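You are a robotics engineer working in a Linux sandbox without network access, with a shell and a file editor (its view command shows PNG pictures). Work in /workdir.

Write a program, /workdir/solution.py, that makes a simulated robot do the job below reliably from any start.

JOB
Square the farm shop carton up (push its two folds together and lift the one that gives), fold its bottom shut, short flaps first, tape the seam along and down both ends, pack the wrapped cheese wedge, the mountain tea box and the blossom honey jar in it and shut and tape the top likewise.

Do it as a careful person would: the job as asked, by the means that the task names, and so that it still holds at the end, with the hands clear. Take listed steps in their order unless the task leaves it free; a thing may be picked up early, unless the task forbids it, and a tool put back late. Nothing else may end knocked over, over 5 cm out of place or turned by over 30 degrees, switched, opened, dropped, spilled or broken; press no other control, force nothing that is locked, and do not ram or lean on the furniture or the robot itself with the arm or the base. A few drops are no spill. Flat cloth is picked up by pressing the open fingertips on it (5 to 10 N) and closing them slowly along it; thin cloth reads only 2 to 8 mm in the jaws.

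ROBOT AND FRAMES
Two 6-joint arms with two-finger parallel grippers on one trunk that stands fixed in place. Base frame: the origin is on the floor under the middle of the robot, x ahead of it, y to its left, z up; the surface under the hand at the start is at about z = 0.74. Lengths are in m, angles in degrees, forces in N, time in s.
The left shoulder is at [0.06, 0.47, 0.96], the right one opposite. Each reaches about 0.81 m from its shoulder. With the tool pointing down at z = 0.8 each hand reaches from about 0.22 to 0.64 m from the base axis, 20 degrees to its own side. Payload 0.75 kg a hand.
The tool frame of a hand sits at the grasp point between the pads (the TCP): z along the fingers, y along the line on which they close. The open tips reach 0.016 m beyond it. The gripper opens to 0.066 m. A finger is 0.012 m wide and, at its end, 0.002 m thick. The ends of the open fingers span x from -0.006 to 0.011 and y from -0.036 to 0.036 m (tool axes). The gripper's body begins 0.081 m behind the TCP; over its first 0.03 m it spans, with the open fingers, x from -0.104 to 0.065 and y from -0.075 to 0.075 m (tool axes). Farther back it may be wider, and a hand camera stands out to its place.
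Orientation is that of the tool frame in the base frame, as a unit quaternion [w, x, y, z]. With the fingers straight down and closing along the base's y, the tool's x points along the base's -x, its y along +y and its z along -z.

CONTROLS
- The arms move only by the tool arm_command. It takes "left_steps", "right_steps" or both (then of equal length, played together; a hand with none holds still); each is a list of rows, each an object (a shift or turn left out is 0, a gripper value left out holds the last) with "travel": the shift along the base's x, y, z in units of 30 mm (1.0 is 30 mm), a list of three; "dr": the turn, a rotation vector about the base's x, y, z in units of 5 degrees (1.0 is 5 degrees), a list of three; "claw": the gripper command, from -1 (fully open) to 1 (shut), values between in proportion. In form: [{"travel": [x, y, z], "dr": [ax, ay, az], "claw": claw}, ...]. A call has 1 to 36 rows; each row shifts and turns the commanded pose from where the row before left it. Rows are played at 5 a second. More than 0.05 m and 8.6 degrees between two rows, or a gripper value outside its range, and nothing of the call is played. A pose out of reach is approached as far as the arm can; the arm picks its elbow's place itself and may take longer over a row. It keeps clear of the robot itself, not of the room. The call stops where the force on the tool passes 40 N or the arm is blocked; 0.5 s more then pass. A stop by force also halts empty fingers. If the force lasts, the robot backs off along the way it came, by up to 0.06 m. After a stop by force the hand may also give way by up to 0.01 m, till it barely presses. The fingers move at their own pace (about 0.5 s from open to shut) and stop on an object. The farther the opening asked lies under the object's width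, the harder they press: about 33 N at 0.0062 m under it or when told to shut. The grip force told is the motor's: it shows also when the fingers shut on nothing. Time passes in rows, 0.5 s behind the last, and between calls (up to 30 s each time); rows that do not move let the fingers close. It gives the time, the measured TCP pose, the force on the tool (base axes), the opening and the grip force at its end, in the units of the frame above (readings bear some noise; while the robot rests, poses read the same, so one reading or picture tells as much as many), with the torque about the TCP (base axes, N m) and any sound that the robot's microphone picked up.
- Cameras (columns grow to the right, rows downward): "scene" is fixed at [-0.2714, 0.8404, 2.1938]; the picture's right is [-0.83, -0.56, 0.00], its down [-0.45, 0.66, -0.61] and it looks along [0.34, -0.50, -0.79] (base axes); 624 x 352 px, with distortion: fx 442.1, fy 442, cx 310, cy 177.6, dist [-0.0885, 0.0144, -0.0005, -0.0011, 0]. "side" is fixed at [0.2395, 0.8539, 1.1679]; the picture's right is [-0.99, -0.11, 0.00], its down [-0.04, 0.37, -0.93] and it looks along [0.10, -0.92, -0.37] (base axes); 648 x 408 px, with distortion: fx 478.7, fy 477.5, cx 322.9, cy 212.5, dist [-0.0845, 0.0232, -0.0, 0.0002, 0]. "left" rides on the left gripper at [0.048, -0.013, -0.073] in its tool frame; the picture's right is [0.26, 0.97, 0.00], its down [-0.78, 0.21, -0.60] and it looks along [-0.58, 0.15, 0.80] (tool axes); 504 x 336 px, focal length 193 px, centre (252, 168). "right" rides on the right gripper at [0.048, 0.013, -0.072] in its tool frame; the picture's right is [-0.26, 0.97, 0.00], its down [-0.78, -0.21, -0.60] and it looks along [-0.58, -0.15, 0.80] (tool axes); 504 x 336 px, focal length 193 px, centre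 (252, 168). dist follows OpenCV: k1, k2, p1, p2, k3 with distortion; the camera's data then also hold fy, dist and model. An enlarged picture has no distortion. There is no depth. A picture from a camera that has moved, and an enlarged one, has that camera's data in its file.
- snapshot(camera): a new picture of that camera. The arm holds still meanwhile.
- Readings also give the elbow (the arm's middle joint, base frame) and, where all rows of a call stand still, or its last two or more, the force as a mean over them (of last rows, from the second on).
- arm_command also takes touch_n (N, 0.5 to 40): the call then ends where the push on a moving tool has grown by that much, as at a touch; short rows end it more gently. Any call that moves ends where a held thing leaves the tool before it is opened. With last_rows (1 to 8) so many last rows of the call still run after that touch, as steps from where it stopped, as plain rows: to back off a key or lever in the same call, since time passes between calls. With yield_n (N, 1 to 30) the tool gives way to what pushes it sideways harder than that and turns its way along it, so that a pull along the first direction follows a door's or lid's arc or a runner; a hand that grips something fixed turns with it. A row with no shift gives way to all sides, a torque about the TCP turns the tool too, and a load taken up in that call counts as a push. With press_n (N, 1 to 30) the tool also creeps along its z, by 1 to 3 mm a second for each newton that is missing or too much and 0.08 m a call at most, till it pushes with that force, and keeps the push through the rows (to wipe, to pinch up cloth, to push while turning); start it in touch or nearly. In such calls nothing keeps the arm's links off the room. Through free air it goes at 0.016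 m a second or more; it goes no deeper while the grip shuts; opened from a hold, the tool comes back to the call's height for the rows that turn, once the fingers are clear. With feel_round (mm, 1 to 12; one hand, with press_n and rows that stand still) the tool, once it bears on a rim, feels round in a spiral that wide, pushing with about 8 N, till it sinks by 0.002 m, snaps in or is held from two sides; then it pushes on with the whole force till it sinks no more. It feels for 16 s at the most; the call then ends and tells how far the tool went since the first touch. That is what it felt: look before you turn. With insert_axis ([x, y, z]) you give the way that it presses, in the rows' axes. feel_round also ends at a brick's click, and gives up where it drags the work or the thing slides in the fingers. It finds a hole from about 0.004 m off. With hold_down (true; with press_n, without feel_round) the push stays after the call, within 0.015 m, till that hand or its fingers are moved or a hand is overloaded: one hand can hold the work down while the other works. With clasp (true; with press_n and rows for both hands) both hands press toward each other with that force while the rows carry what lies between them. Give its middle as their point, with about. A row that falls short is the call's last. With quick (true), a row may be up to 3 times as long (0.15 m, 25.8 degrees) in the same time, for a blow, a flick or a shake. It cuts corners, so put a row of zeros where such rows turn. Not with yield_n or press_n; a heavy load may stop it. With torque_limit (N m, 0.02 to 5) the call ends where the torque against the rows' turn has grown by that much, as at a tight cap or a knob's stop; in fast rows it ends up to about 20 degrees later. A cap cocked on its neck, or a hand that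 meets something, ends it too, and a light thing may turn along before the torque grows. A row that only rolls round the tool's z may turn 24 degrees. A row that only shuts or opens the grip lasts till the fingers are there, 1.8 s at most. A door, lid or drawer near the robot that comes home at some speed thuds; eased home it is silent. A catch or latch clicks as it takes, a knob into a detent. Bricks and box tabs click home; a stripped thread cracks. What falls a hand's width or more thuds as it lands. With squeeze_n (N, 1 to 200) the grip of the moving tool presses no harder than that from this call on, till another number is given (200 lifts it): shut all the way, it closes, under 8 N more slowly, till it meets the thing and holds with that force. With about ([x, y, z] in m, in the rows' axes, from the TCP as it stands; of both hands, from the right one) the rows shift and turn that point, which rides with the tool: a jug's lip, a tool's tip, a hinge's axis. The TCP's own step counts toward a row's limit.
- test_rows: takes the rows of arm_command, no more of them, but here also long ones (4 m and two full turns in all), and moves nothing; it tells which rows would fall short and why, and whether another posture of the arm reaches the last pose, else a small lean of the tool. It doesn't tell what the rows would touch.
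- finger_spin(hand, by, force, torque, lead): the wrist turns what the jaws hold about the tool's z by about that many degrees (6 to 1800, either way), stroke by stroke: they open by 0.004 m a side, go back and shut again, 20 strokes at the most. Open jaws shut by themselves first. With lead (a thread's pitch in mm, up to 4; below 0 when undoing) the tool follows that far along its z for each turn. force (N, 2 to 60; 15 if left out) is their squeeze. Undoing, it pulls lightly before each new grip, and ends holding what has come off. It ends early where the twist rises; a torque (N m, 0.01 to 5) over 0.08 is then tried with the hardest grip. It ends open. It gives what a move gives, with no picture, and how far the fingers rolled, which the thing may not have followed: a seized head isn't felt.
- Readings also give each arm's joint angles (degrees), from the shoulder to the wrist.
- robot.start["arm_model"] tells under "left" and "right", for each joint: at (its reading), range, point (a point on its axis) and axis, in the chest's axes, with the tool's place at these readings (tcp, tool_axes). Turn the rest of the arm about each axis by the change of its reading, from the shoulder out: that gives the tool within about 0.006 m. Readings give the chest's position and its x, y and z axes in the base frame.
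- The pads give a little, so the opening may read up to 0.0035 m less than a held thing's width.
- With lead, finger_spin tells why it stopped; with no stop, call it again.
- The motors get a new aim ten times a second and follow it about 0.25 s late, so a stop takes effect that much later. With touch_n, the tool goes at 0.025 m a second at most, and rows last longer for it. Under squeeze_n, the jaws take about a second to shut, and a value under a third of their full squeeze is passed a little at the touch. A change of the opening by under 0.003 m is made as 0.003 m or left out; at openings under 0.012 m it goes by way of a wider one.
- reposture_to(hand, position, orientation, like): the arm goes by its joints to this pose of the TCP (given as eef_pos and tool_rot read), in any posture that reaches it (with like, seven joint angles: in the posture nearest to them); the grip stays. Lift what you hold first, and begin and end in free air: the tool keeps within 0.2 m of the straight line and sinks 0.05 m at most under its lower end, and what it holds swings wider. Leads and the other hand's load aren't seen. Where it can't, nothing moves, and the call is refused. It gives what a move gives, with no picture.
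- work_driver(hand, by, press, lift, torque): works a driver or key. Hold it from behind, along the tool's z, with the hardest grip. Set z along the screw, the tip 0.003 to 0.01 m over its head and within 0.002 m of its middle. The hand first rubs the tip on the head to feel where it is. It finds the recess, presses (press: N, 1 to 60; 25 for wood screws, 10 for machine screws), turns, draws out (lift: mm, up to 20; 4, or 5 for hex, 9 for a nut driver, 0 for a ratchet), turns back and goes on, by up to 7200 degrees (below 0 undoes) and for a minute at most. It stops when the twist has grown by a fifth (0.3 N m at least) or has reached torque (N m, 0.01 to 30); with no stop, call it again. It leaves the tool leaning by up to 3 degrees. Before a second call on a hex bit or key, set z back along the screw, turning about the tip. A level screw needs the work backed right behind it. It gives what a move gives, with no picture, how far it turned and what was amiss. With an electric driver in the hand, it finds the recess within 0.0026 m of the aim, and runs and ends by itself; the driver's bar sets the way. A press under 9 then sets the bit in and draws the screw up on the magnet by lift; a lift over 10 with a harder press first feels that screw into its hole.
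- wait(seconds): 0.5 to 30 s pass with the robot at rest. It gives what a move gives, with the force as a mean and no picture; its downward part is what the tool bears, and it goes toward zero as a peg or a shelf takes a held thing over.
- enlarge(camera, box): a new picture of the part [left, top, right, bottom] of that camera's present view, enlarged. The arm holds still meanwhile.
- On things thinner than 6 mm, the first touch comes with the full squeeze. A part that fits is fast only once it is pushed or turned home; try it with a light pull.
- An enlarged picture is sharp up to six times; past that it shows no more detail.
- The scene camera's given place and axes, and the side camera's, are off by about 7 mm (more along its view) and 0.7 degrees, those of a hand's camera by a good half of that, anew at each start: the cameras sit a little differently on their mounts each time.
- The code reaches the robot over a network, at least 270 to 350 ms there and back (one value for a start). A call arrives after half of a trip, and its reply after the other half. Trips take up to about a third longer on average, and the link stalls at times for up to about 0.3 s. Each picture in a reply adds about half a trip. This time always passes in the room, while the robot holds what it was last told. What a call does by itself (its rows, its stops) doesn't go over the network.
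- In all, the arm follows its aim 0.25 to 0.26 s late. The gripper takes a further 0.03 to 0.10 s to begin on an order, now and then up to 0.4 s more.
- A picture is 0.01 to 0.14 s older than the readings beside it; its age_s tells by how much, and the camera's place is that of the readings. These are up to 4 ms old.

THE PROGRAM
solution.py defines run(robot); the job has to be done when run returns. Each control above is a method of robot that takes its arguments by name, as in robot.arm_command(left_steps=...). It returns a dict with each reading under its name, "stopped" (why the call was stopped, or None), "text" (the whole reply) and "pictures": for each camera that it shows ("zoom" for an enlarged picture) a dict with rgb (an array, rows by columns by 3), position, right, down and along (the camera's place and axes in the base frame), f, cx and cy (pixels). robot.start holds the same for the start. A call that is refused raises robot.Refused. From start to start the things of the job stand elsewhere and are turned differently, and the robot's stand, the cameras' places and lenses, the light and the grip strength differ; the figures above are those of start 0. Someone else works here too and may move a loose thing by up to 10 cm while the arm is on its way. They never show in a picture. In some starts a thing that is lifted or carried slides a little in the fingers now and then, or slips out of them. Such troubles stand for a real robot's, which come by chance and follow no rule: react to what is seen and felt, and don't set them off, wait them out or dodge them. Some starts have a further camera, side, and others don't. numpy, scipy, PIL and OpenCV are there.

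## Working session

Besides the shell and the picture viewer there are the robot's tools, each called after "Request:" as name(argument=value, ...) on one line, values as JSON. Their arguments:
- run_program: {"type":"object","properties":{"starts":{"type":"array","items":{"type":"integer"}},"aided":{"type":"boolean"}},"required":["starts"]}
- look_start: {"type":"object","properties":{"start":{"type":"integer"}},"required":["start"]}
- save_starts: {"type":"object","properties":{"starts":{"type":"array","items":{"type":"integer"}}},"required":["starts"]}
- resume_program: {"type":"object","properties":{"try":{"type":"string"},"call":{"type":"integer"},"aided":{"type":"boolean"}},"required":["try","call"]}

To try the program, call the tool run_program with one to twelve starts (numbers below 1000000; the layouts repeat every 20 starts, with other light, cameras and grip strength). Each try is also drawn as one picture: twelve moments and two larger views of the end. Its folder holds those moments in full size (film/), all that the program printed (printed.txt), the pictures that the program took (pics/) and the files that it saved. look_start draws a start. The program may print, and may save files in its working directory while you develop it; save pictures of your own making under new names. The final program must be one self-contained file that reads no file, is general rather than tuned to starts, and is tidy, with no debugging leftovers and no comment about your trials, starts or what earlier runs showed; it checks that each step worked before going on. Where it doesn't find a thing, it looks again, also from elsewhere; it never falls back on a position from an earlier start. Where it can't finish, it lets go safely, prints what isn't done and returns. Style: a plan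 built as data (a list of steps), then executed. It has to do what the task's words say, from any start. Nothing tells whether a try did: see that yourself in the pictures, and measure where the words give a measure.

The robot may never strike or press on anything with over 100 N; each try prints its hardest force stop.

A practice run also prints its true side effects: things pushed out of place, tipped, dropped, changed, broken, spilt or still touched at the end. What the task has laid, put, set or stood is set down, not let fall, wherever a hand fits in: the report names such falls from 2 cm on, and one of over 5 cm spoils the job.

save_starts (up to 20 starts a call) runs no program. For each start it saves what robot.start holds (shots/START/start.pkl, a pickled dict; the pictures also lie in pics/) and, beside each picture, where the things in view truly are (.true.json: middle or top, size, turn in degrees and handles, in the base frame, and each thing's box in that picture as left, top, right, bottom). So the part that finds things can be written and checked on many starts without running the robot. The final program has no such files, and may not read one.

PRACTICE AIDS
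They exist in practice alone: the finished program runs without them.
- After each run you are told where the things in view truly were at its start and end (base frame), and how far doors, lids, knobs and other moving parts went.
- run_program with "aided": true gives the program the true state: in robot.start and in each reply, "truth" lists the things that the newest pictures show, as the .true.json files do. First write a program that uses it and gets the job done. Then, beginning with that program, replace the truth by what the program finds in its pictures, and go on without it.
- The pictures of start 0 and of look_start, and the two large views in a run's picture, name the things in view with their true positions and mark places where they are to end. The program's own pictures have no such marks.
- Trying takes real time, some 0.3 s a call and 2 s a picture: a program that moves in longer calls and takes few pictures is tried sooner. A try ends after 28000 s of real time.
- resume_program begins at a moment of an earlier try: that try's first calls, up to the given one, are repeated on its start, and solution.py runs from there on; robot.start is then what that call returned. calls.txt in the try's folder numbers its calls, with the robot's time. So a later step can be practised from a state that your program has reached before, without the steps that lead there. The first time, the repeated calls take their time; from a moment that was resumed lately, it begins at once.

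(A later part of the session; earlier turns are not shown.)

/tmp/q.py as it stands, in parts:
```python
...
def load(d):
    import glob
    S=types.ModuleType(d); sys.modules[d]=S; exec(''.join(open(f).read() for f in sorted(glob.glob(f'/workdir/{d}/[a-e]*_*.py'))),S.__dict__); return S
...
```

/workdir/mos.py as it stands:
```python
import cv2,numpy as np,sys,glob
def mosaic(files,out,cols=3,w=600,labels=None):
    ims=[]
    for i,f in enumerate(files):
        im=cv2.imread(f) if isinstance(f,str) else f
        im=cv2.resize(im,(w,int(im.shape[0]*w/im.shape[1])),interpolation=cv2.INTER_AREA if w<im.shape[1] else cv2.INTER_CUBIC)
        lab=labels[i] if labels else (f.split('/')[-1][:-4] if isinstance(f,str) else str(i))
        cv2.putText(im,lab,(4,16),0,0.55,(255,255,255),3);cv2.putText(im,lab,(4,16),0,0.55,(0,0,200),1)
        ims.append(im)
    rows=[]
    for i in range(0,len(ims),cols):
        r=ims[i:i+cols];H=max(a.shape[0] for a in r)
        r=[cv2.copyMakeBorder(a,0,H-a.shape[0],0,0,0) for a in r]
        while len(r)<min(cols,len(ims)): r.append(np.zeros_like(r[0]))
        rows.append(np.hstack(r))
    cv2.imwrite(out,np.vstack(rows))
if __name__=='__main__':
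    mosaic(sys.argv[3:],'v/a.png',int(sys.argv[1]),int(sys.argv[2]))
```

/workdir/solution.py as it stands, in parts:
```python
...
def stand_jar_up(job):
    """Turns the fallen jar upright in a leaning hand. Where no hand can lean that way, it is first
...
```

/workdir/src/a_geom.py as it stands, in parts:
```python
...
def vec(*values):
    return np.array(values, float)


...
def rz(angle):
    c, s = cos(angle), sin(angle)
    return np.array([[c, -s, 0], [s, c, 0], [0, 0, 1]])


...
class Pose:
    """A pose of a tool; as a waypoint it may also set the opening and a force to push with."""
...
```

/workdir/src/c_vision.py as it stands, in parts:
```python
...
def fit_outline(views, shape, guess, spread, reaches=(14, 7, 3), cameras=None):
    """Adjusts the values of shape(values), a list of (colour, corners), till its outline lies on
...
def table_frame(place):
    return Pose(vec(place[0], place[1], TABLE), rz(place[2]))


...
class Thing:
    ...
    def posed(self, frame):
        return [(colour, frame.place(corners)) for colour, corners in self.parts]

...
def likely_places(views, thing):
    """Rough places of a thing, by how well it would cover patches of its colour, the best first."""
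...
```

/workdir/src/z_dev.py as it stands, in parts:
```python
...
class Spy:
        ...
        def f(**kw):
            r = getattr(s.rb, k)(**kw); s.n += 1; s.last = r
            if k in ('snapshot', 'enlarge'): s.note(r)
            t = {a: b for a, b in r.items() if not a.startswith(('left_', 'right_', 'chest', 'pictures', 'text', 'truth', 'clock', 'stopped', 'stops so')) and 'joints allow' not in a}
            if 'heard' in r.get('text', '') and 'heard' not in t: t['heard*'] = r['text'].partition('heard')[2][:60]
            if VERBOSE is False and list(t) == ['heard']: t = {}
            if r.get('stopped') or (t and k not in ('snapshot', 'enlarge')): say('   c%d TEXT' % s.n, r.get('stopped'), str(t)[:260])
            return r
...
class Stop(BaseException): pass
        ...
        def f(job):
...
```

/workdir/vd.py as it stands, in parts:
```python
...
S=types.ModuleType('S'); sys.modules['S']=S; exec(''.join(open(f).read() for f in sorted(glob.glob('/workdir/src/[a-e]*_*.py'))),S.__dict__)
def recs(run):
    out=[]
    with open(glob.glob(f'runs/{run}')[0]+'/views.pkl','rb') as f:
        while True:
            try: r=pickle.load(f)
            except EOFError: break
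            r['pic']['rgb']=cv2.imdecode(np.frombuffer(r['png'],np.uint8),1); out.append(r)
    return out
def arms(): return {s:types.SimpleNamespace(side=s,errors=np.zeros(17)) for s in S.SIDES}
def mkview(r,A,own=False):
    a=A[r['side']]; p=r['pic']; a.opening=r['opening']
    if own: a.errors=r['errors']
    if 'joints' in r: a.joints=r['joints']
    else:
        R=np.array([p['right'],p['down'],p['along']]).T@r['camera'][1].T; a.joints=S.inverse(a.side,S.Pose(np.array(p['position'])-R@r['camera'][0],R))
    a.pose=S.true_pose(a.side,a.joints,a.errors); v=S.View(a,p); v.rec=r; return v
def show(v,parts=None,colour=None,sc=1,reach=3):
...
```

Request:
run_program(starts=[2,8,13], aided=true)

```text
start 2: the program ran to its end; ended at 374 s after 139 calls; force stops 0; side effects: parcel honey is still touched; picture: runs/104_start2/film.png
truly, at the start (base frame, m): farm shop carton middle [0.465, -0.086, 0.742], turned -98.0 degrees; wrapped cheese wedge middle [0.246, 0.128, 0.76], turned 143.0 degrees; farm shop carton inside top [0.421, -0.08, 0.818], turned -98.0 degrees; mountain tea box middle [0.388, 0.207, 0.76], turned -94.0 degrees; blossom honey jar middle [0.464, 0.077, 0.771], turned 82.0 degrees; farm shop carton back bottom flap middle [0.357, -0.222, 0.751], turned to 0.0 degrees (shut 90.0, open 0.0); farm shop carton front bottom flap middle [0.377, -0.074, 0.742], turned to 0.0 degrees (shut 90.0, open 0.0); farm shop carton right bottom flap middle [0.356, -0.258, 0.744], turned to -0.0 degrees (shut 90.0, open 0.0); farm shop carton left bottom flap middle [0.385, -0.039, 0.748], turned to 0.0 degrees (shut 90.0, open 0.0); farm shop carton back wall middle [0.445, -0.234, 0.751], turned to 178.0 degrees (shut 90.0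, open 0.0); farm shop carton right wall middle [0.44, -0.269, 0.744], turned to 2.0 degrees (shut 90.0, open 0.0); farm shop carton left wall middle [0.469, -0.051, 0.748], turned to 2.0 degrees (shut 90.0, open 0.0); farm shop carton back top flap middle [0.533, -0.246, 0.751], turned to 0.0 degrees (shut 90.0, open 0.0); farm shop carton front top flap middle [0.553, -0.098, 0.742], turned to 0.0 degrees (shut 90.0, open 0.0); farm shop carton right top flap middle [0.524, -0.28, 0.744], turned to -0.0 degrees (shut 90.0, open 0.0); farm shop carton left top flap middle [0.554, -0.062, 0.748], turned to 0.0 degrees (shut 90.0, open 0.0)
truly, at the end (base frame, m): farm shop carton middle [0.465, -0.086, 0.742], turned -98.0 degrees; wrapped cheese wedge middle [0.574, 0.259, 0.76], turned 0.0 degrees; farm shop carton inside top [0.421, -0.08, 0.818], turned -98.0 degrees; mountain tea box middle [0.569, 0.167, 0.76], turned -179.0 degrees; blossom honey jar middle [0.401, 0.122, 0.911], turned 59.0 degrees; farm shop carton left bottom flap middle [0.385, -0.039, 0.748], turned to 0.0 degrees (shut 90.0, open 0.0); farm shop carton left wall middle [0.469, -0.051, 0.748], turned to 2.0 degrees (shut 90.0, open 0.0); farm shop carton front bottom flap middle [0.377, -0.074, 0.742], turned to 0.0 degrees (shut 90.0, open 0.0); farm shop carton left top flap middle [0.554, -0.062, 0.748], turned to 0.0 degrees (shut 90.0, open 0.0); farm shop carton front top flap middle [0.553, -0.098, 0.742], turned to 0.0 degrees (shut 90.0, open 0.0); farm shop carton back bottom flap middle [0.357, -0.222, 0.751], turned to 0.0 degrees (shut 90.0, open 0.0); farm shop carton back wall middle [0.445, -0.234, 0.751], turned to 178.0 degrees (shut 90.0, open 0.0); farm shop carton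 right bottom flap middle [0.356, -0.258, 0.744], turned to -0.0 degrees (shut 90.0, open 0.0); farm shop carton right wall middle [0.44, -0.269, 0.744], turned to 2.0 degrees (shut 90.0, open 0.0); farm shop carton back top flap middle [0.533, -0.246, 0.751], turned to 0.0 degrees (shut 90.0, open 0.0)
truly, parts that move: farm shop carton back bottom flap turns from 90 (shut) to 0 (open) degrees: 0 at the start, 0 to 0 on the way, 0 at the end; farm shop carton front bottom flap turns from 90 (shut) to 0 (open) degrees: 0 at the start, 0 to 0 on the way, 0 at the end; farm shop carton right bottom flap turns from 90 (shut) to 0 (open) degrees: -0 at the start, -0 to -0 on the way, -0 at the end; farm shop carton left bottom flap turns from 90 (shut) to 0 (open) degrees: 0 at the start, 0 to 0 on the way, 0 at the end; farm shop carton back wall turns from 90 (shut) to 0 (open) degrees: 178 at the start, 178 to 178 on the way, 178 at the end; farm shop carton right wall turns from 90 (shut) to 0 (open) degrees: 2 at the start, 2 to 2 on the way, 2 at the end; farm shop carton left wall turns from 90 (shut) to 0 (open) degrees: 2 at the start, 2 to 2 on the way, 2 at the end; farm shop carton back top flap turns from 90 (shut) to 0 (open) degrees: 0 at the start, 0 to 0 on the way, 0 at the end
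Could not set the goods aside: an arm was stopped on its way.
calls 139

start 8: the program ran to its end; ended at 447 s after 181 calls; force stops 0; side effects: none; picture: runs/104_start8/film.png
truly, at the start (base frame, m): farm shop carton middle [0.356, -0.258, 0.742], turned -128.0 degrees; wrapped cheese wedge middle [0.397, 0.005, 0.76], turned 82.0 degrees; farm shop carton inside top [0.321, -0.231, 0.818], turned -128.0 degrees; mountain tea box middle [0.523, 0.071, 0.76], turned -74.0 degrees; blossom honey jar middle [0.296, -0.066, 0.771], turned 18.0 degrees; farm shop carton back wall middle [0.264, -0.376, 0.751], turned to 178.0 degrees (shut 90.0, open 0.0); farm shop carton back top flap middle [0.334, -0.431, 0.751], turned to 0.0 degrees (shut 90.0, open 0.0); farm shop carton back bottom flap middle [0.194, -0.322, 0.751], turned to 0.0 degrees (shut 90.0, open 0.0); farm shop carton left bottom flap middle [0.311, -0.178, 0.748], turned to 0.0 degrees (shut 90.0, open 0.0); farm shop carton left wall middle [0.378, -0.23, 0.748], turned to 2.0 degrees (shut 90.0, open 0.0); farm shop carton front top flap middle [0.426, -0.313, 0.742], turned to 0.0 degrees (shut 90.0, open 0.0); farm shop carton front bottom flap middle [0.286, -0.203, 0.742], turned to 0.0 degrees (shut 90.0, open 0.0); farm shop carton left top flap middle [0.445, -0.282, 0.748], turned to 0.0 degrees (shut 90.0, open 0.0); leaflet middle [0.647, -0.309, 0.873], turned -101.0 degrees
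truly, at the end (base frame, m): farm shop carton middle [0.356, -0.258, 0.742], turned -128.0 degrees; wrapped cheese wedge middle [0.573, 0.262, 0.76], turned 179.0 degrees; farm shop carton inside top [0.321, -0.231, 0.818], turned -128.0 degrees; mountain tea box middle [0.581, 0.17, 0.76], turned 0.0 degrees; blossom honey jar middle [0.497, 0.194, 0.765], turned 47.0 degrees; farm shop carton back top flap middle [0.334, -0.431, 0.751], turned to 0.0 degrees (shut 90.0, open 0.0); farm shop carton back wall middle [0.264, -0.376, 0.751], turned to 178.0 degrees (shut 90.0, open 0.0); farm shop carton left bottom flap middle [0.311, -0.178, 0.748], turned to 0.0 degrees (shut 90.0, open 0.0); farm shop carton back bottom flap middle [0.194, -0.322, 0.751], turned to 0.0 degrees (shut 90.0, open 0.0)
truly, parts that move: farm shop carton back wall turns from 90 (shut) to 0 (open) degrees: 178 at the start, 178 to 178 on the way, 178 at the end; farm shop carton back top flap turns from 90 (shut) to 0 (open) degrees: 0 at the start, 0 to 0 on the way, 0 at the end; farm shop carton back bottom flap turns from 90 (shut) to 0 (open) degrees: 0 at the start, 0 to 0 on the way, 0 at the end; farm shop carton left bottom flap turns from 90 (shut) to 0 (open) degrees: 0 at the start, 0 to 0 on the way, 0 at the end; farm shop carton left wall turns from 90 (shut) to 0 (open) degrees: 2 at the start, 2 to 2 on the way, 2 at the end; farm shop carton front top flap turns from 90 (shut) to 0 (open) degrees: 0 at the start, 0 to 0 on the way, 0 at the end; farm shop carton front bottom flap turns from 90 (shut) to 0 (open) degrees: 0 at the start, 0 to 0 on the way, 0 at the end; farm shop carton left top flap turns from 90 (shut) to 0 (open) degrees: 0 at the start, 0 to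 0 on the way, 0 at the end
calls 181

start 13: the program ran to its end; ended at 672 s after 258 calls; force stops 0; side effects: none; picture: runs/104_start13/film.png
truly, at the start (base frame, m): farm shop carton middle [0.289, -0.163, 0.742], turned -102.0 degrees; wrapped cheese wedge middle [0.319, 0.043, 0.76], turned -30.0 degrees; farm shop carton inside top [0.245, -0.154, 0.818], turned -102.0 degrees; mountain tea box middle [0.492, -0.062, 0.76], turned 52.0 degrees; blossom honey jar middle [0.393, 0.209, 0.771], turned -17.0 degrees; farm shop carton back top flap middle [0.345, -0.328, 0.751], turned to 0.0 degrees (shut 90.0, open 0.0); farm shop carton front top flap middle [0.376, -0.181, 0.742], turned to 0.0 degrees (shut 90.0, open 0.0); farm shop carton left top flap middle [0.379, -0.146, 0.748], turned to 0.0 degrees (shut 90.0, open 0.0); farm shop carton back wall middle [0.258, -0.31, 0.751], turned to 178.0 degrees (shut 90.0, open 0.0); farm shop carton left wall middle [0.296, -0.129, 0.748], turned to 2.0 degrees (shut 90.0, open 0.0); leaflet middle [0.684, -0.249, 0.873], turned -87.0 degrees; farm shop carton left bottom flap middle [0.212, -0.112, 0.748], turned to 0.0 degrees (shut 90.0, open 0.0); farm shop carton back bottom flap middle [0.171, -0.292, 0.751], turned to 0.0 degrees (shut 90.0, open 0.0); farm shop carton front bottom flap middle [0.202, -0.145, 0.742], turned to 0.0 degrees (shut 90.0, open 0.0); red tape gun middle [0.408, -0.596, 0.769], turned -13.0 degrees
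truly, at the end (base frame, m): farm shop carton middle [0.289, -0.163, 0.742], turned -102.0 degrees; wrapped cheese wedge middle [0.576, 0.266, 0.76], turned 0.0 degrees; farm shop carton inside top [0.245, -0.154, 0.818], turned -102.0 degrees; mountain tea box middle [0.577, 0.175, 0.76], turned 0.0 degrees; blossom honey jar middle [0.418, 0.168, 0.765], turned 173.0 degrees; farm shop carton back top flap middle [0.345, -0.328, 0.751], turned to 0.0 degrees (shut 90.0, open 0.0); farm shop carton back wall middle [0.258, -0.31, 0.751], turned to 178.0 degrees (shut 90.0, open 0.0); farm shop carton back bottom flap middle [0.171, -0.292, 0.751], turned to 0.0 degrees (shut 90.0, open 0.0); red tape gun middle [0.408, -0.596, 0.769], turned -13.0 degrees; farm shop carton front top flap middle [0.376, -0.181, 0.742], turned to 0.0 degrees (shut 90.0, open 0.0); farm shop carton left top flap middle [0.379, -0.146, 0.748], turned to 0.0 degrees (shut 90.0, open 0.0); farm shop carton left wall middle [0.296, -0.129, 0.748], turned to 2.0 degrees (shut 90.0, open 0.0); farm shop carton front bottom flap middle [0.202, -0.145, 0.742], turned to 0.0 degrees (shut 90.0, open 0.0); farm shop carton left bottom flap middle [0.212, -0.112, 0.748], turned to 0.0 degrees (shut 90.0, open 0.0)
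truly, parts that move: farm shop carton back top flap turns from 90 (shut) to 0 (open) degrees: 0 at the start, 0 to 0 on the way, 0 at the end; farm shop carton front top flap turns from 90 (shut) to 0 (open) degrees: 0 at the start, 0 to 0 on the way, 0 at the end; farm shop carton left top flap turns from 90 (shut) to 0 (open) degrees: 0 at the start, 0 to 0 on the way, 0 at the end; farm shop carton back wall turns from 90 (shut) to 0 (open) degrees: 178 at the start, 178 to 178 on the way, 178 at the end; farm shop carton left wall turns from 90 (shut) to 0 (open) degrees: 2 at the start, 2 to 2 on the way, 2 at the end; farm shop carton left bottom flap turns from 90 (shut) to 0 (open) degrees: 0 at the start, 0 to 0 on the way, 0 at the end; farm shop carton back bottom flap turns from 90 (shut) to 0 (open) degrees: 0 at the start, 0 to 0 on the way, 0 at the end; farm shop carton front bottom flap turns from 90 (shut) to 0 (open) degrees: 0 at the start, 0 to 0 on the way, 0 at the end
calls 258
```

```bash
cd /workdir; for s in 2 8 13; do echo == $s; grep -h "JAR\|FAILED\|####" runs/104_start$s/log.txt | cut -c1-250; done; tail -12 runs/104_start2/log.txt | cut -c1-220
```

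```text
== 2
   FAILED c91 an arm was stopped on its way ['make_room:1287', 'set_aside:1278', 'lift_good:1180']
#### drop 0
FAILED c136 Failed('an arm was stopped on its way') ['travel:414', '_logged_move:2304', 'move:388']
   JAR c137 end ([0.401, 0.122, 0.911], 59.0, 50)
== 8
#### drop 0
   JAR c107 dropped ([0.381, 0.132, 0.765], 162.0, 97)
   JAR c155 back ([0.248, 0.222, 0.771], -40.0, 0)
#### drop 1
   JAR c170 dropped ([0.497, 0.194, 0.765], 47.0, 97)
   FAILED in make_safe c179 Failed('an arm was stopped on its way') ['make_safe:2227', '_logged_move:2304', 'move:388']
FAILED c179 Failed('an arm was stopped on its way') ['g:2384', 'make_safe:2227', '_logged_move:2304', 'move:388']
   JAR c180 end ([0.497, 0.194, 0.765], 47.0, 97)
== 13
#### drop 0
   JAR c123 dropped ([0.432, 0.141, 0.765], 137.0, 97)
   JAR c177 back ([0.249, 0.226, 0.771], -33.0, 0)
#### drop 1
   JAR c192 dropped ([0.393, 0.137, 0.765], -1.0, 97)
   JAR c225 back ([0.246, 0.219, 0.771], -91.0, 0)
#### drop 2
   JAR c239 dropped ([0.418, 0.168, 0.765], 173.0, 97)
   FAILED in stand_jar_up c256 Failed('no hand can get at the fallen jar') ['stand_jar_up:1247']
FAILED c256 Failed('no hand can get at the fallen jar') ['make_room:1287', 'set_aside:1265', 'g:2384', 'stand_jar_up:1247']
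   JAR c257 end ([0.418, 0.168, 0.765], 173.0, 97)
 c127 l [0.25  0.222 0.79 ] e [0.  0.5 0. ] [0.  0.2 0.3] F [1 0 4] w 0.0661 q [-42  14 133 -31  35  98]
 c129 l [0.266 0.243 0.906] e [ 3.1 -1.7 -5.7] [-0.   0.1  0.2] F [ 1 -1 -8] w 0.0431 q [-37  -3 126 -21  58  89]
   c130 TEXT None {'left hand out of reach, approached as far as the arm can': 'row 20 (row 20: joint 6 at its end (1 is at the shoulder); short by 0.02 m and 0.0 degrees)'}
   c131 TEXT None {'left hand out of reach, approached as far as the arm can': 'row 1 (row 1: joint 6 at its end (1 is at the shoulder); short by 0.022 m and 2.0 degrees)'}
   c132 TEXT None {'left hand out of reach, approached as far as the arm can': 'row 1 (row 1: joint 6 at its end (1 is at the shoulder); short by 0.032 m and 2.0 degrees)'}
   c133 TEXT None {'left hand out of reach, approached as far as the arm can': 'row 1 (row 1: joint 6 at its end (1 is at the shoulder); short by 0.042 m and 3.0 degrees)'}
   c134 TEXT None {'left hand out of reach, approached as far as the arm can': 'row 1 (row 1: joint 6 at its end (1 is at the shoulder); short by 0.05 m and 3.0 degrees)'}
   c135 TEXT None {'left hand out of reach, approached as far as the arm can': 'row 1 (row 1: joint 6 at its end (1 is at the shoulder); short by 0.046 m and 4.0 degrees)'}
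   c136 TEXT None {'left hand out of reach, approached as far as the arm can': 'row 1 (row 1: joint 6 at its end (1 is at the shoulder); short by 0.047 m and 4.0 degrees)'}
 c136 l [0.395 0.135 0.924] e [0. 0. 0.] [0. 0. 0.] F [-4  4  2] w 0.0431 q [-39   7 123 -81  14 175]
FAILED c136 Failed('an arm was stopped on its way') ['travel:414', '_logged_move:2304', 'move:388']
   JAR c137 end ([0.401, 0.122, 0.911], 59.0, 50)
```

```bash
cd /workdir && cat src/b_arms.py src/e_plan.py
```

```text
# ---------------------------------------------------------------------------------------------
# Moving the arms
# ---------------------------------------------------------------------------------------------

JOINT_PLAY = vec(0.16, 0.56, 0.48, 0.19, 0.24, 0.18)    # degrees by which a joint trails its order
JOINT_SAG = vec(0, 0.09, 0.07, 0.5, 0.4, 1.0)           # degrees per N m of the arm's own weight
JOINT_GIVE = vec(0.45, 0.2, 0.2, 0.6, 0.55, 0.8)        # degrees per N m of a load or a push
ROWS_PER_CALL = 36

# An arm's errors: its joints' offsets, its base's tilt and shift, its camera's turn and shift.
OFFSETS, BASE_TILT, BASE_SHIFT = slice(0, 6), slice(6, 8), slice(8, 11)
CAMERA_TURN, CAMERA_SHIFT = slice(11, 14), slice(14, 17)
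ERROR_SPREAD = np.r_[2, 0.5, 0.5, 3, 3, 3, [0.25] * 2, [0.003] * 3, [0.35] * 3, [0.003] * 3]


def true_pose(side, joints, errors):
    tool, tilt = forward(side, joints + errors[OFFSETS]), turn([*errors[BASE_TILT], 0])
    return Pose(SHOULDER[side] + errors[BASE_SHIFT] + tilt @ (tool.p - SHOULDER[side]), tilt @ tool.R)


def true_joints(side, pose, errors):
    back = turn([*errors[BASE_TILT], 0]).T
    return inverse(side, Pose(SHOULDER[side] + back @ (pose.p - SHOULDER[side] - errors[BASE_SHIFT]),
                              back @ pose.R))


def joint_torques(side, q, forces):
    """The torque on each joint from (point, force, number of joints that carry it) entries."""
    _, points, axes = chain(side, q)
    torques = np.zeros(6)
    for point, force, carried_by in forces:
        torques[:carried_by] += (axes * np.cross(point - points, force)).sum(1)[:carried_by]
    return torques


def own_weight(side, q):
    pose, (shoulder, _, elbow, wrist, _, _), _ = chain(side, q)
    masses = [(0.3 * shoulder + 0.7 * elbow, 0.8, 2), (0.65 * elbow + 0.35 * wrist, 0.32, 3),
              (0.2 * elbow + 0.8 * wrist, 0.41, 4), (pose.place([0, 0, -0.16]), 0.12, 5),
              (pose.place([-0.02, 0, -0.09]), 0.6, 6)]
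    return joint_torques(side, q, [(at, -9.81 * mass * Z, n) for at, mass, n in masses])


class Arm:
    """One arm: turns true poses into orders, allowing for its joints' offsets, play and give."""

    def __init__(self, side, start):
        self.side = side
        self.errors = np.zeros_like(ERROR_SPREAD)
        self.load = (0.0, TIP)          # mass in the hand, and where it acts
        self.contact = TIP              # where pushes act
        self.take_reading(start)
        self.restart()
        self.order = forward(side, self.joints - JOINT_SAG * own_weight(side, self.joints))
        self.camera = mounting(self, start["pictures"][side])

    def take_reading(self, reply):
        side = self.side
        w, x, y, z = reply[side + "_tool_rot"]
        self.read = Pose(vec(*reply[side + "_eef_pos"]), Rotation.from_quat([x, y, z, w]).as_matrix())
        self.joints = np.delete(vec(*reply[side + "_joint angles"]), 2) * JOINT_SIGN[side]
        self.opening, self.moment = reply[side + "_grip_width"], vec(*reply[side + "_moment"])

    def restart(self):
        """After a stop the robot takes the pose that it has reached as its order."""
        self.order, self.aim = self.read, self.pose
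        self.drag, self.trim = np.zeros(6), np.zeros(6)

    @property
    def pose(self):
        return true_pose(self.side, self.joints, self.errors)

    @property
    def lag(self):
        """How far the tool is from where it was sent."""
        return self.pose.p - self.aim.p

    def correct(self, share):
        error = np.r_[self.lag, turn_of(self.pose.R @ self.aim.R.T)]
        if norm(error[:3]) < 0.04:
            self.trim -= share * error

    def row_to(self, target):
        """The row that takes the tool to a nearby true pose."""
        side = self.side
        before, q = true_joints(side, self.aim, self.errors), true_joints(side, target, self.errors)
        if q is None:
            raise Failed(f"a pose is out of the {side} arm's reach")
        if before is not None:
            self.drag = np.clip(self.drag + wrap(q - before) / 0.3, -1, 1)
        mass, middle = self.load
        effort = joint_torques(side, q, [(target.place(self.contact), target.push, 6),
                                         (target.place(middle), 9.81 * mass * Z, 6)])
        wanted = forward(side, q - self.errors[OFFSETS] + JOINT_PLAY * self.drag
                         - JOINT_SAG * own_weight(side, q) + JOINT_GIVE * effort)
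        shift = wanted.p + self.trim[:3] - self.order.p
        spin = turn_of(turn(self.trim[3:]) @ wanted.R @ self.order.R.T)
        shift *= min(1, 0.049 / (norm(shift) + 1e-9))
        spin *= min(1, 8.5 / (norm(spin) + 1e-9))
        self.order, self.aim = Pose(self.order.p + shift, turn(spin) @ self.order.R), target
        row = {"travel": (shift / 0.03).tolist(), "dr": (spin / 5).tolist()}
        if target.opening is not None:
            row["claw"] = claw(target.opening)
        return row


def mounting(arm, picture):
    """The pose of a hand's camera in its tool frame."""
    tool = forward(arm.side, arm.joints)
    axes = Rotation.from_matrix(np.array([picture[key] for key in ("right", "down", "along")]).T)
    return Pose(tool.R.T @ (picture["position"] - tool.p), tool.R.T @ axes.as_matrix())


def claw(opening):
    return float(np.clip(1 - 2 * opening / WIDE, -1, 1))


def between(a, b, share):
    return Pose(a.p + (b.p - a.p) * share, turn(turn_of(b.R @ a.R.T) * share) @ a.R, b.opening,
                a.push + (b.push - a.push) * share)


class Rig:
    """Both arms and the robot's controls."""

    def __init__(self, robot):
        self.robot = robot
        self.arms = {side: Arm(side, robot.start) for side in SIDES}
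        self.heard = ""

    def __getitem__(self, side):
        return self.arms[side]

    def send(self, control, **arguments):
        try:
            reply = getattr(self.robot, control)(**arguments)
        except self.robot.Refused as refusal:
            raise Failed(f"the robot refused a call: {refusal}")
        for arm in self.arms.values():
            arm.take_reading(reply)
        self.heard += reply["text"].partition("heard")[2].partition("\n")[0]
        return reply

    def move(self, *ways, step=0.03, swing=7, rest=0, free=0.5, must=True):
        """Moves in straight lines through waypoints, each a dict of poses by side.

        step and swing limit each row, and rest adds rows that stand still. free is the share of
        the remaining error that later moves make up for: 0 where a hand touches something.
        Returns whether the move ran to its end; with must, a stop is a failure.
        """
        last = {side: self[side].aim for way in ways for side in way}
        rows = []
        for way in ways:
            count = max(1, *(int(np.ceil(max(norm(pose.p - last[side].p) / step,
                                             norm(turn_of(pose.R @ last[side].R.T)) / swing) - 1e-6))
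                             for side, pose in way.items()))
            rows += [{side: between(last[side], way.get(side, last[side]), k / count) for side in last}
                     for k in range(1, count + 1)]
            last.update(way)
        if any(norm(drawn_in(side, pose).p - pose.p) > 0.03 for row in rows for side, pose in row.items()):
            raise Failed("a move leads out of the arms' reach")
        rows = [{side: drawn_in(side, pose) for side, pose in row.items()} for row in rows + [last] * rest]
        shortfalls = 0
        while rows:
            reply = self.send("arm_command", **{side + "_steps": [self[side].row_to(row[side])
                                                                  for row in rows[:ROWS_PER_CALL]] for side in last})
            short = re.search(r"out of reach.*?row (\d+)", reply["text"])
            rows, shortfalls = rows[int(short[1]) if short else ROWS_PER_CALL:], shortfalls + bool(short)
            if short or reply["stopped"]:
                for side in last:
                    self[side].restart()
            astray = short and not rows and any(norm(self[side].pose.p - last[side].p) > 0.012 for side in last)
            if astray or shortfalls > 6 or reply["stopped"] and not short:
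                if must:
                    raise Failed("an arm was stopped on its way")
                return False
        for side in last:
            self[side].correct(free)
        return True

    def travel(self, targets, above=0.0, free=0.5):
        """Swings by the joints to far poses, with the hands no lower than at either end of the way.

        Each hand first rises to the height `above`, and comes down from there at the end.
        """
        starts = {side: self[side].aim for side in targets}
        high = [{side: raised(side, pose, above) for side, pose in end.items()} for end in (starts, targets)]
        ends = {side: [inverse(side, end[side]) for end in high] for side in targets}
        if any(q is None for pair in ends.values() for q in pair):
            raise Failed("a pose is out of the arms' reach")
        count = int(max(np.abs(b - a).max() for a, b in ends.values()) / 5) + 1
        ways = [{side: pose.but(opening=None, push=np.zeros(3)) for side, pose in high[0].items()}]
        for k in range(1, count + 1):
            ways.append({})
            for side, (a, b) in ends.items():
                pose = forward(side, a + (b - a) * k / count)
                floor = min(lowest(end[side]) for end in high)
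                ways[-1][side] = raised(side, pose.but(opening=targets[side].opening), floor)
        ways += [{side: between(high[1][side], pose, k / 10) for side, pose in targets.items()}
                 for k in range(1, 10) if any(high[1][side].p[2] > pose.p[2] + 0.1 for side, pose in targets.items())]
        self.move(*ways, targets, step=0.03, swing=8, rest=2, free=free)

    def grip(self, side, opening, squeeze=200):
        """Sets the opening, waits for the fingers and returns the opening that they reached."""
        rows = [{"claw": claw(opening)}] + [{}] * (2 if opening else 6)
        for _ in range(3):
            reply = self.send("arm_command", **{side + "_steps": rows}, squeeze_n=squeeze)
            if not reply["stopped"] and "out of reach" not in reply["text"]:
                break
            self[side].restart()
        return self[side].opening

    def wait(self, seconds):
        self.send("wait", seconds=seconds)

    def look(self, side):
        return View(self[side], self.robot.snapshot(camera=side)["pictures"][side])




# ---------------------------------------------------------------------------------------------
# The plan
# ---------------------------------------------------------------------------------------------

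@dataclass
class Step:
    name: str
    action: callable
    back: int = 0               # after a failure, the work is taken up so many steps earlier


def shutting(end, fold_long_flaps):
    return [Step("have the carton at the work place", place_carton),
            Step(f"fold the {end}'s long flaps", fold_long_flaps, back=1),
            Step("take the tape gun", take_gun, back=2),
            Step(f"tape the {end}'s far end", tape_far_end, back=3),
            Step(f"tape the {end}'s seam and near end", tape_near_end, back=4),
            Step("put the tape gun back", return_gun, back=-1),
            Step("check the tape gun's place", check_gun),
            Step(f"check the {end}'s tape", check_tape, back=7)]


PLAN = [
    Step("find the flat carton and calibrate the arms", calibrate_arms),
    Step("set the goods aside", make_room),
    Step("slide the flat carton between the arms", centre_carton),
    Step("square the carton up", square_carton, back=1),
    Step("stand it bottom up", stand_bottom_up),
    Step("fold the bottom's short flaps", fold_bottom_short_flaps),
    Step("turn the seam toward the robot", turn_to_work_place),
    *shutting("bottom", fold_both_long_flaps),
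    Step("turn the carton upright", turn_upright),
    Step("spread the top's long flaps", spread_long_flaps),
    Step("pack the cheese wedge", partial(pack, thing=CHEESE, along=0.062, roll=20)),
    Step("pack the tea box", partial(pack, thing=TEA, along=-0.062, roll=-20)),
    Step("pack the honey jar", partial(pack, thing=JAR, along=0, roll=0)),
    Step("fold the top's short flaps", fold_top_short_flaps),
    *shutting("top", fold_top_long_flaps)]
TRIES = 3                       # of any one step


def make_safe(job):
    """Lifts the hands clear, and puts back what one of them still holds."""
    rig, held = job.rig, job.held
    if held and rig[held.side].opening < held.thing.grip_width / 2:
        let_go(job)
    for side, arm in rig.arms.items():
        if not (job.held and held.side == side):
            rig.grip(side, max(arm.opening, 0.02))
    drawn = {side: arm.aim.but(opening=None, push=np.zeros(3)).back(0.03) for side, arm in rig.arms.items()}
    rig.move(drawn, {side: raised(side, pose + Z * 0.08, 0.96) for side, pose in drawn.items()}, step=0.012, free=0)
    if job.held:
        rig.travel({side: PARK[side] for side in SIDES if side != held.side}, above=ALOFT)
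        if held.thing is GUN:
            return_gun(job)
        elif held.thing in GUNS:
            let_go(job)
        else:
            set_down(job, held.taken_from)
    rig.travel(PARK, above=ALOFT)


def give_up_hold(job):
    """Lowers what could not be put back till it meets something, and lets go."""
    side = job.held.side
    job.rig.send("arm_command", **{side + "_steps": [{"travel": [0, 0, -0.3]}] * ROWS_PER_CALL}, touch_n=15)
    job.rig[side].restart()
    let_go(job)


def recover(job):
    """Empties the hands, and finds out how things stand after a step has failed."""
    for tries_left in reversed(range(TRIES)):
        try:
            if job.held and not tries_left:
                give_up_hold(job)
            make_safe(job)
            look_again(job)
            if job.gun_astray:
                check_gun(job)
            return
        except Exception as failure:
            print(f"Could not clear the hands and look again: {failure}.")
    if job.held:
        give_up_hold(job)


def run(robot):
    job, number, failures = Job(robot), 0, [0] * len(PLAN)
    while number < len(PLAN):
        step = PLAN[number]
        try:
            step.action(job)
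            number += 1
            continue
        except Exception as failure:
            print(f"Could not {step.name}: {failure}.")
        failures[number] += 1
        recover(job)
        if failures[number] == TRIES:
            print("Not done: " + "; ".join(step.name for step in PLAN[number:]) + ".")
            return
        number -= step.back
    print("The carton is packed and taped.")
```

```bash
cd /workdir && grep -n -B14 "FAILED c91" runs/104_start2/log.txt | cut -c1-200; echo; grep -B14 "FAILED in make_safe" runs/104_start8/log.txt | cut -c1-220; grep -n "^ *\(88\|89\|90\|91\)\b" runs/104_start2/calls.txt | cut -c1-300;  grep -n "^ *\(176\|177\|178\|179\)\b" runs/104_start8/calls.txt | cut -c1-300
```

```text
54- c77 l [0.555 0.167 0.894] e [ 3.1 -1.2  2.7] [-0.4 -0.3  0.1] F [-10   7   0] w 0.0504 q [-33  41  60   6  68 -39]
55-   HELD c78 tea box [-0.  2.  0. -2.] sup 0.95 err mm [ 7.  1. -3.]
56- c79 l [0.579 0.169 0.797] e [-2.   0.6  1.9] [-0.1 -0.4 -0.4] F [-14   8   2] w 0.0504 q [-32  52  59   7  58 -39]
57- c80 l [0.579 0.168 0.767] e [-2.   0.2 -2.8] [0.  0.3 0.1] F [-14   8   4] w 0.0504 q [-32  56  58   7  56 -40]
58- c82 l [0.55  0.165 0.884] e [-4.6 -3.5 -7. ] [0.5 1.1 0.2] F [ 1  0 -6] w 0.0661 q [-34  42  61   6  68 -40]
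59-   search c83 tea box [0.576 0.168 0.383] true ([0.569, 0.167, 0.76], -179.0, 0)
60- c84 l [0.482 0.101 0.911] e [ 1.3 -0.5 -0.8] [0.2 0.2 0.2] F [-12   8  -2] w 0.0661 q [-35  45  50 -18  86  83]
61-   search c85 honey jar [0.469 0.079 0.895] true ([0.464, 0.077, 0.771], 82.0, 0)
62- c86 l [0.477 0.095 0.849] e [0.4 2.8 1.4] [-0.2  0.3  0. ] F [ 2 -1  3] w 0.0661 q [-35  48  57 -19  76  85]
63-   search c87 honey jar [0.469 0.079 0.924] true ([0.464, 0.077, 0.771], 82.0, 0)
64- c88 l [0.471 0.088 0.819] e [-1.8  1.9 -0.1] [-0.1  0.1 -0.3] F [ 3 -2  2] w 0.0661 q [-36  50  59 -19  72  85]
65- c89 l [0.468 0.081 0.788] e [-1.1  2.1 -1.8] [ 0.3  0.4 -0.1] F [-7  6  3] w 0.0661 q [-37  53  58 -19  70  85]
66-   c91 TEXT stopped in row 6 (left hand): the held thing left the tool; the commanded pose is now the measured one {}
67- c91 l [0.482 0.097 0.888] e [0. 0. 0.] [0. 0. 0.] F [-6  5 -1] w 0.0003 q [-35  46  52 -18  82  83]
68:   FAILED c91 an arm was stopped on its way ['make_room:1287', 'set_aside:1278', 'lift_good:1180']

   search c161 honey jar [0.256 0.224 0.218] true ([0.248, 0.222, 0.771], -40.0, 0)
 c162 l [0.259 0.23  0.82 ] e [-0.6 -0.4  0.9] [-0.1  0.3 -0. ] F [2 0 5] w 0.0661 q [-41   9 131 -24  41  96]
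 c163 l [0.255 0.225 0.791] e [-0.5  0.8  0.8] [-0.1  0.2 -0.1] F [ 2 -1  4] w 0.0661 q [-42  14 132 -28  35  99]
 c165 l [0.27  0.246 0.911] e [ 2.1 -0.5 -0.7] [-0.2  0.2 -0.2] F [ 2 -2 -9] w 0.0423 q [-37  -4 125 -18  60  91]
 c167 l [0.426 0.182 0.799] e [-0.5  0.2 -1.5] [-0.3 -0.3 -0.3] F [-9 10  2] w 0.0423 q [-50  63  50  31 109 -55]
   JAR c170 dropped ([0.497, 0.194, 0.765], 47.0, 97)
   -> make_safe c171
   c175 TEXT None {'left hand out of reach, approached as far as the arm can': 'row 14 (row 14: joint 5 at its end (1 is at the shoulder); short by 0.01 m and 0.0 degrees)'}
   c176 TEXT None {'left hand out of reach, approached as far as the arm can': 'row 1 (row 1: joint 5 at its end (1 is at the shoulder); short by 0.031 m and 1.0 degrees)'}
   c177 TEXT None {'left hand out of reach, approached as far as the arm can': 'row 1 (row 1: joint 5 at its end (1 is at the shoulder); short by 0.03 m and 1.0 degrees)'}
   c178 TEXT None {'left hand out of reach, approached as far as the arm can': 'row 1 (row 1: joint 5 at its end (1 is at the shoulder); short by 0.039 m and 1.0 degrees)'}
   c179 TEXT None {'left hand out of reach, approached as far as the arm can': 'row 1 (row 1: joint 5 at its end (1 is at the shoulder); short by 0.038 m and 1.0 degrees)'}
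 c179 r [ 0.301 -0.421  1.173] e [0. 0. 0.] [0. 0. 0.] F [ 0  1 -5] w 0.0661 q [  9 -18  87   5 113  -1]
 c179 l [0.416 0.174 0.964] e [0. 0. 0.] [0. 0. 0.] F [ 13 -17  -1] w 0.0661 q [-52  50  42  35 126 -44]
   FAILED in make_safe c179 Failed('an arm was stopped on its way') ['make_safe:2227', '_logged_move:2304', 'move:388']
88:88 270.6 s arm_command
89:89 272.4 s arm_command
90:90 275.5 s arm_command
91:91 278.4 s arm_command
176:176 442.6 s arm_command
177:177 443.6 s arm_command
178:178 444.6 s arm_command
179:179 445.7 s arm_command
```

```bash
cd /workdir && cat src/a_geom.py
```

```text
"""Squares, tapes, packs and closes the farm shop carton with a two-armed robot.

The robot calibrates its arms on the flat carton, finds every thing by fitting a model's outline
to the pictures of its hand cameras, and works through PLAN, checking each step as it goes.
Lengths are in metres, angles in degrees, forces in newtons.
"""
import itertools
import re
from dataclasses import dataclass, field, replace
from functools import partial

import cv2
import numpy as np
from scipy.ndimage import binary_closing, binary_dilation, binary_fill_holes, binary_opening, map_coordinates
from scipy.optimize import least_squares
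from scipy.spatial import ConvexHull
from scipy.spatial.transform import Rotation


class Failed(Exception):
    """A step could not be done, or its check showed that it had not worked."""


# ---------------------------------------------------------------------------------------------
# Geometry
# ---------------------------------------------------------------------------------------------

X, Y, Z = np.eye(3)
DOWN = np.diag([-1.0, 1.0, -1.0])       # fingers straight down, closing along y
TABLE = 0.74
SIDES = {"left": 1, "right": -1}


def vec(*values):
    return np.array(values, float)


def sin(angle):
    return np.sin(np.radians(angle))


def cos(angle):
    return np.cos(np.radians(angle))


def norm(v):
    return float(np.linalg.norm(v))


def wrap(angle, period=360):
    return (angle + period / 2) % period - period / 2


def heading(v):
    return float(np.degrees(np.arctan2(v[1], v[0])))


def rx(angle):
    c, s = cos(angle), sin(angle)
    return np.array([[1, 0, 0], [0, c, -s], [0, s, c]])


def ry(angle):
    c, s = cos(angle), sin(angle)
    return np.array([[c, 0, s], [0, 1, 0], [-s, 0, c]])


def rz(angle):
    c, s = cos(angle), sin(angle)
    return np.array([[c, -s, 0], [s, c, 0], [0, 0, 1]])


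def turn(rotation_vector):
    return cv2.Rodrigues(np.radians(np.asarray(rotation_vector, float)))[0]


def turn_of(matrix):
    return np.degrees(Rotation.from_matrix(matrix).as_rotvec())


def leaning(toward, tilt, yaw):
    """A hand turned by yaw whose fingers lean from the vertical by tilt, toward a heading."""
    return turn(tilt * vec(sin(toward), -cos(toward), 0)) @ rz(yaw) @ DOWN


def block(*ranges):
    return np.array(list(itertools.product(*ranges)), float)


def rounded(xs, ys, zs, radius):
    """A block with rounded edges."""
    ball = block((-1, 0, 1), (-1, 0, 1), (-1, 0, 1))
    ball = ball[ball.any(1)]
    cores = block(*((low + radius, high - radius) for low, high in (xs, ys, zs)))
    points = (cores[:, None] + radius * ball / np.linalg.norm(ball, axis=1, keepdims=True)).reshape(-1, 3)
    return points[ConvexHull(points).vertices]


def drum(x, y, radius, zs, corners=24):
    angles = np.arange(corners) * 360 / corners
    return np.array([[x + radius * cos(a), y + radius * sin(a), z] for z in zs for a in angles])


@dataclass(frozen=True)
class Pose:
    """A pose of a tool; as a waypoint it may also set the opening and a force to push with."""
    p: np.ndarray
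    R: np.ndarray
    opening: float = None
    push: np.ndarray = field(default_factory=lambda: np.zeros(3))

    def __add__(self, shift):
        return replace(self, p=self.p + shift)

    def __matmul__(self, inner):
        return replace(inner, p=self.place(inner.p), R=self.R @ inner.R)

    def but(self, **changes):
        return replace(self, **changes)

    def place(self, points):
        return np.asarray(points) @ self.R.T + self.p

    def back(self, distance):
        return self + self.R[:, 2] * -distance

    @property
    def inverted(self):
        return Pose(-self.p @ self.R, self.R.T)


# ---------------------------------------------------------------------------------------------
# The arms' kinematics and the shape of a hand
# ---------------------------------------------------------------------------------------------

SHOULDER = {"left": vec(0.06, 0.47, 0.96), "right": vec(0.06, -0.47, 0.96)}
JOINT_SIGN = {"left": vec(-1, 1, 1, -1, 1, -1), "right": np.ones(6)}
UPPER_ARM, FOREARM, HAND = vec(0.0596, 0, 0.3), 0.3, 0.1997
EASY_RANGE = vec((-120, 120), (-40, 66), (28, 146), (-160, 160), (13, 112), (-162, 162))
STRETCH = 0.6                           # the farthest that a wrist is sent from its shoulder
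WIDE = 0.066
TIP = vec(0.0025, 0, 0.016)             # midway between the two fingertips
HAND_POINTS = np.concatenate([
    block([-0.003, 0.008], [-0.035, 0.035], [0.016]),                   # fingertips
    block([-0.012, 0.016], [-0.044, 0.044], [-0.006]),
    block([-0.024, 0.024], [-0.059, 0, 0.059], [-0.04]),                # knuckles
    block([-0.03, 0.03], [-0.076, -0.038, 0, 0.038, 0.076], [-0.078]),  # rail
    block([-0.115, -0.07], [-0.022, 0.022], [-0.1, -0.143]),            # camera bracket
    block([-0.035, 0.035], [-0.035, 0.035], [-0.14, -0.2])])            # wrist
HAND_CAMERA = block([0.065], [-0.026, 0.026], [-0.081])


def chain(side, q):
    """The tool's pose, and a point on each joint's axis with that axis, for joint angles q."""
    base = rz(q[0])
    upper = base @ ry(q[1])
    fore = upper @ ry(q[2] - 90)
    rolled = fore @ rx(q[3])
    hand = rolled @ ry(q[4])
    shoulder = SHOULDER[side]
    elbow = shoulder + upper @ UPPER_ARM
    wrist = elbow + fore[:, 0] * FOREARM
    pose = Pose(wrist + hand[:, 0] * HAND, hand @ rx(q[5]) @ ry(90))
    points = np.array([shoulder, shoulder, elbow, wrist, wrist, wrist])
    return pose, points, np.array([Z, base[:, 1], base[:, 1], fore[:, 0], rolled[:, 1], hand[:, 0]])


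def forward(side, q):
    return chain(side, q)[0]


def inverse(side, pose):
    """The joint angles for a pose, with the elbow up and the wrist bent down; None if too far."""
    w = pose.p - pose.R[:, 2] * HAND - SHOULDER[side]
    out, upper = np.hypot(w[0], w[1]), norm(UPPER_ARM)
    spread = (upper ** 2 + w @ w - FOREARM ** 2) / (2 * upper * norm(w))
    if spread > 1:
        return None
    slant = np.degrees(np.arctan2(out, w[2]) - np.arccos(spread))
    q1, q2 = heading(w), slant - heading(UPPER_ARM[[2, 0]])
    pitch = heading([out - upper * sin(slant), upper * cos(slant) - w[2]])
    m = (rz(q1) @ ry(pitch)).T @ pose.R @ ry(-90)
    q5 = np.degrees(np.arccos(np.clip(m[0, 0], -1, 1)))
    return vec(q1, q2, pitch + 90 - q2, heading([-m[2, 0], m[1, 0]]), q5, heading([m[0, 2], m[0, 1]]))


def reachable(side, *poses):
    """Whether the arm takes these poses with room to spare in every joint."""
    joints = [inverse(side, pose) for pose in poses]
    return all(q is not None and (q > EASY_RANGE[:, 0]).all() and (q < EASY_RANGE[:, 1]).all()
               for q in joints)


def tips_at(point, R, spot=TIP, **more):
    """The pose that puts a spot of the hand, by default between the fingertips, on a point."""
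    return Pose(np.asarray(point, float) - R @ spot, R, **more)


def lowest(pose):
    return pose.place(HAND_POINTS)[:, 2].min()


def raised(side, pose, height):
    """The pose lifted till no part of the hand is below a height, and drawn in to stay in reach."""
    return drawn_in(side, pose + Z * max(0, height - lowest(pose)), STRETCH - 0.005)


def drawn_in(side, pose, stretch=STRETCH):
    outward = (pose.back(HAND).p - SHOULDER[side]) * (1, 1, 0)
    rise = pose.back(HAND).p[2] - SHOULDER[side][2]
    return pose + outward * min(0, np.sqrt(max(stretch ** 2 - rise ** 2, 0)) / norm(outward) - 1)
```

```bash
cd /workdir && grep "search" runs/104_start13/log.txt | tail -4 | cut -c1-150; python3 - <<'E'
import pickle
d=pickle.load(open('/workdir/shots/0/start.pkl','rb'))
print([j['range'] for j in d['arm_model']['left']['joints']] if 'joints' in d['arm_model']['left'] else d['arm_model']['left'].keys())
E
cat > t73.py <<'E'
from vd import *
class Done(Exception): pass
class Rig:
    def travel(s,*a,**k): raise Done
for carton in (0,1):
  print('carton',carton)
  for x in (.25,.3,.36,.42,.48,.54,.6):
    row=[]
    for y in ((-.1,0,.08,.16,.24) if not carton else (.17,.22,.27)):
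        n=0
        for yaw in range(0,360,45):
            job=types.SimpleNamespace(rig=Rig(),places={S.LYING_JAR:S.vec(x,y,yaw)},carton=S.Pose(S.WORK_PLACE+S.Z*S.UPRIGHT,S.rz(S.WORK_YAW)) if carton else None)
            if not carton:
                job.places[S.FLAT_CARTON]=S.vec(.33,-.25,-10)
                if x<.5: job.places[S.CHEESE]=S.vec(.578,.26,0); job.places[S.TEA]=S.vec(.578,.168,0)
            try: S.stand_jar_up(job)
            except Done: n+=1
            except S.Failed: pass
        row.append(n)
    print(x,row,flush=True)
E
time timeout 550 python3 t73.py
```

```text
   search c250 honey jar [  0.423   0.179 -97.234] true ([0.418, 0.168, 0.765], 173.0, 97)
   search c252 honey jar None true ([0.418, 0.168, 0.765], 173.0, 97)
   search c252 honey jar [  0.423   0.183 -94.87 ] true ([0.418, 0.168, 0.765], 173.0, 97)
   search c255 honey jar [  0.543   0.244 -46.35 ] true ([0.418, 0.168, 0.765], 173.0, 97)
dict_keys(['at', 'range', 'point', 'axis', 'slides', 'tcp', 'tool_axes'])
carton 0
0.25 [8, 8, 8, 8, 8]
0.3 [8, 8, 8, 8, 8]
0.36 [8, 8, 8, 8, 8]
0.42 [8, 8, 8, 8, 8]
0.48 [8, 8, 8, 4, 3]
0.54 [6, 7, 7, 8, 8]
0.6 [4, 2, 4, 6, 8]
carton 1
0.25 [3, 6, 8]
0.3 [4, 8, 8]
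0.36 [4, 8, 8]
0.42 [6, 8, 8]
0.48 [8, 8, 8]
0.54 [8, 8, 8]
0.6 [6, 8, 8]
real	3m34.530s
user	3m34.446s
sys	0m0.059s
```

```bash
cd /workdir && cat > t74.py <<'E'
from vd import *
R=[r for r in recs(sys.argv[1]) if r['n'] in map(int,sys.argv[2:])]; A=arms(); ims=[]; kind=S.LYING_JAR
def shape(values): return kind.posed(S.table_frame(values)+S.Z*values[3])
for r in R:
    v=mkview(r,A,True); t=[t for k,t in r['truth'].items() if 'jar' in k][0]
    fits=[S.fit_outline([v],shape,np.r_[p,0],(.05,.05,30,.003),(20,10,5,3)) for p in S.likely_places([v],kind)+[S.vec(.423,.183,-95)]]
    print([(f.values[:3].round(2).tolist(),round(f.support,2),int(f.matched[0])) for f in fits])
    for c in ('brass','honey'): ims.append(show(v,shape(fits[-1].values),c,1))
mosaic(ims,'v/a.png',2,500)
E
python3 t74.py 104_start13 255;  python3 - <<'E'
import pickle
d=pickle.load(open('/workdir/shots/0/start.pkl','rb'))
print(d['arm_model']['left']['range'])
E
```

```text
[([0.42, 0.16, 83.71], np.float64(0.33), 18), ([0.53, 0.23, 30.0], np.float64(0.0), 0), ([0.54, 0.24, 60.03], np.float64(0.33), 3), ([0.54, 0.24, -46.35], np.float64(0.39), 9), ([0.53, 0.21, 302.3], np.float64(0.14), 7), ([0.42, 0.18, -93.96], np.float64(0.51), 30)]
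[[-175.0, 175.0], [-104.0, 70.0], [0.0, 0.0], [2.0, 178.0], [-175.0, 175.0], [-105.0, 126.0], [-175.0, 175.0]]
```

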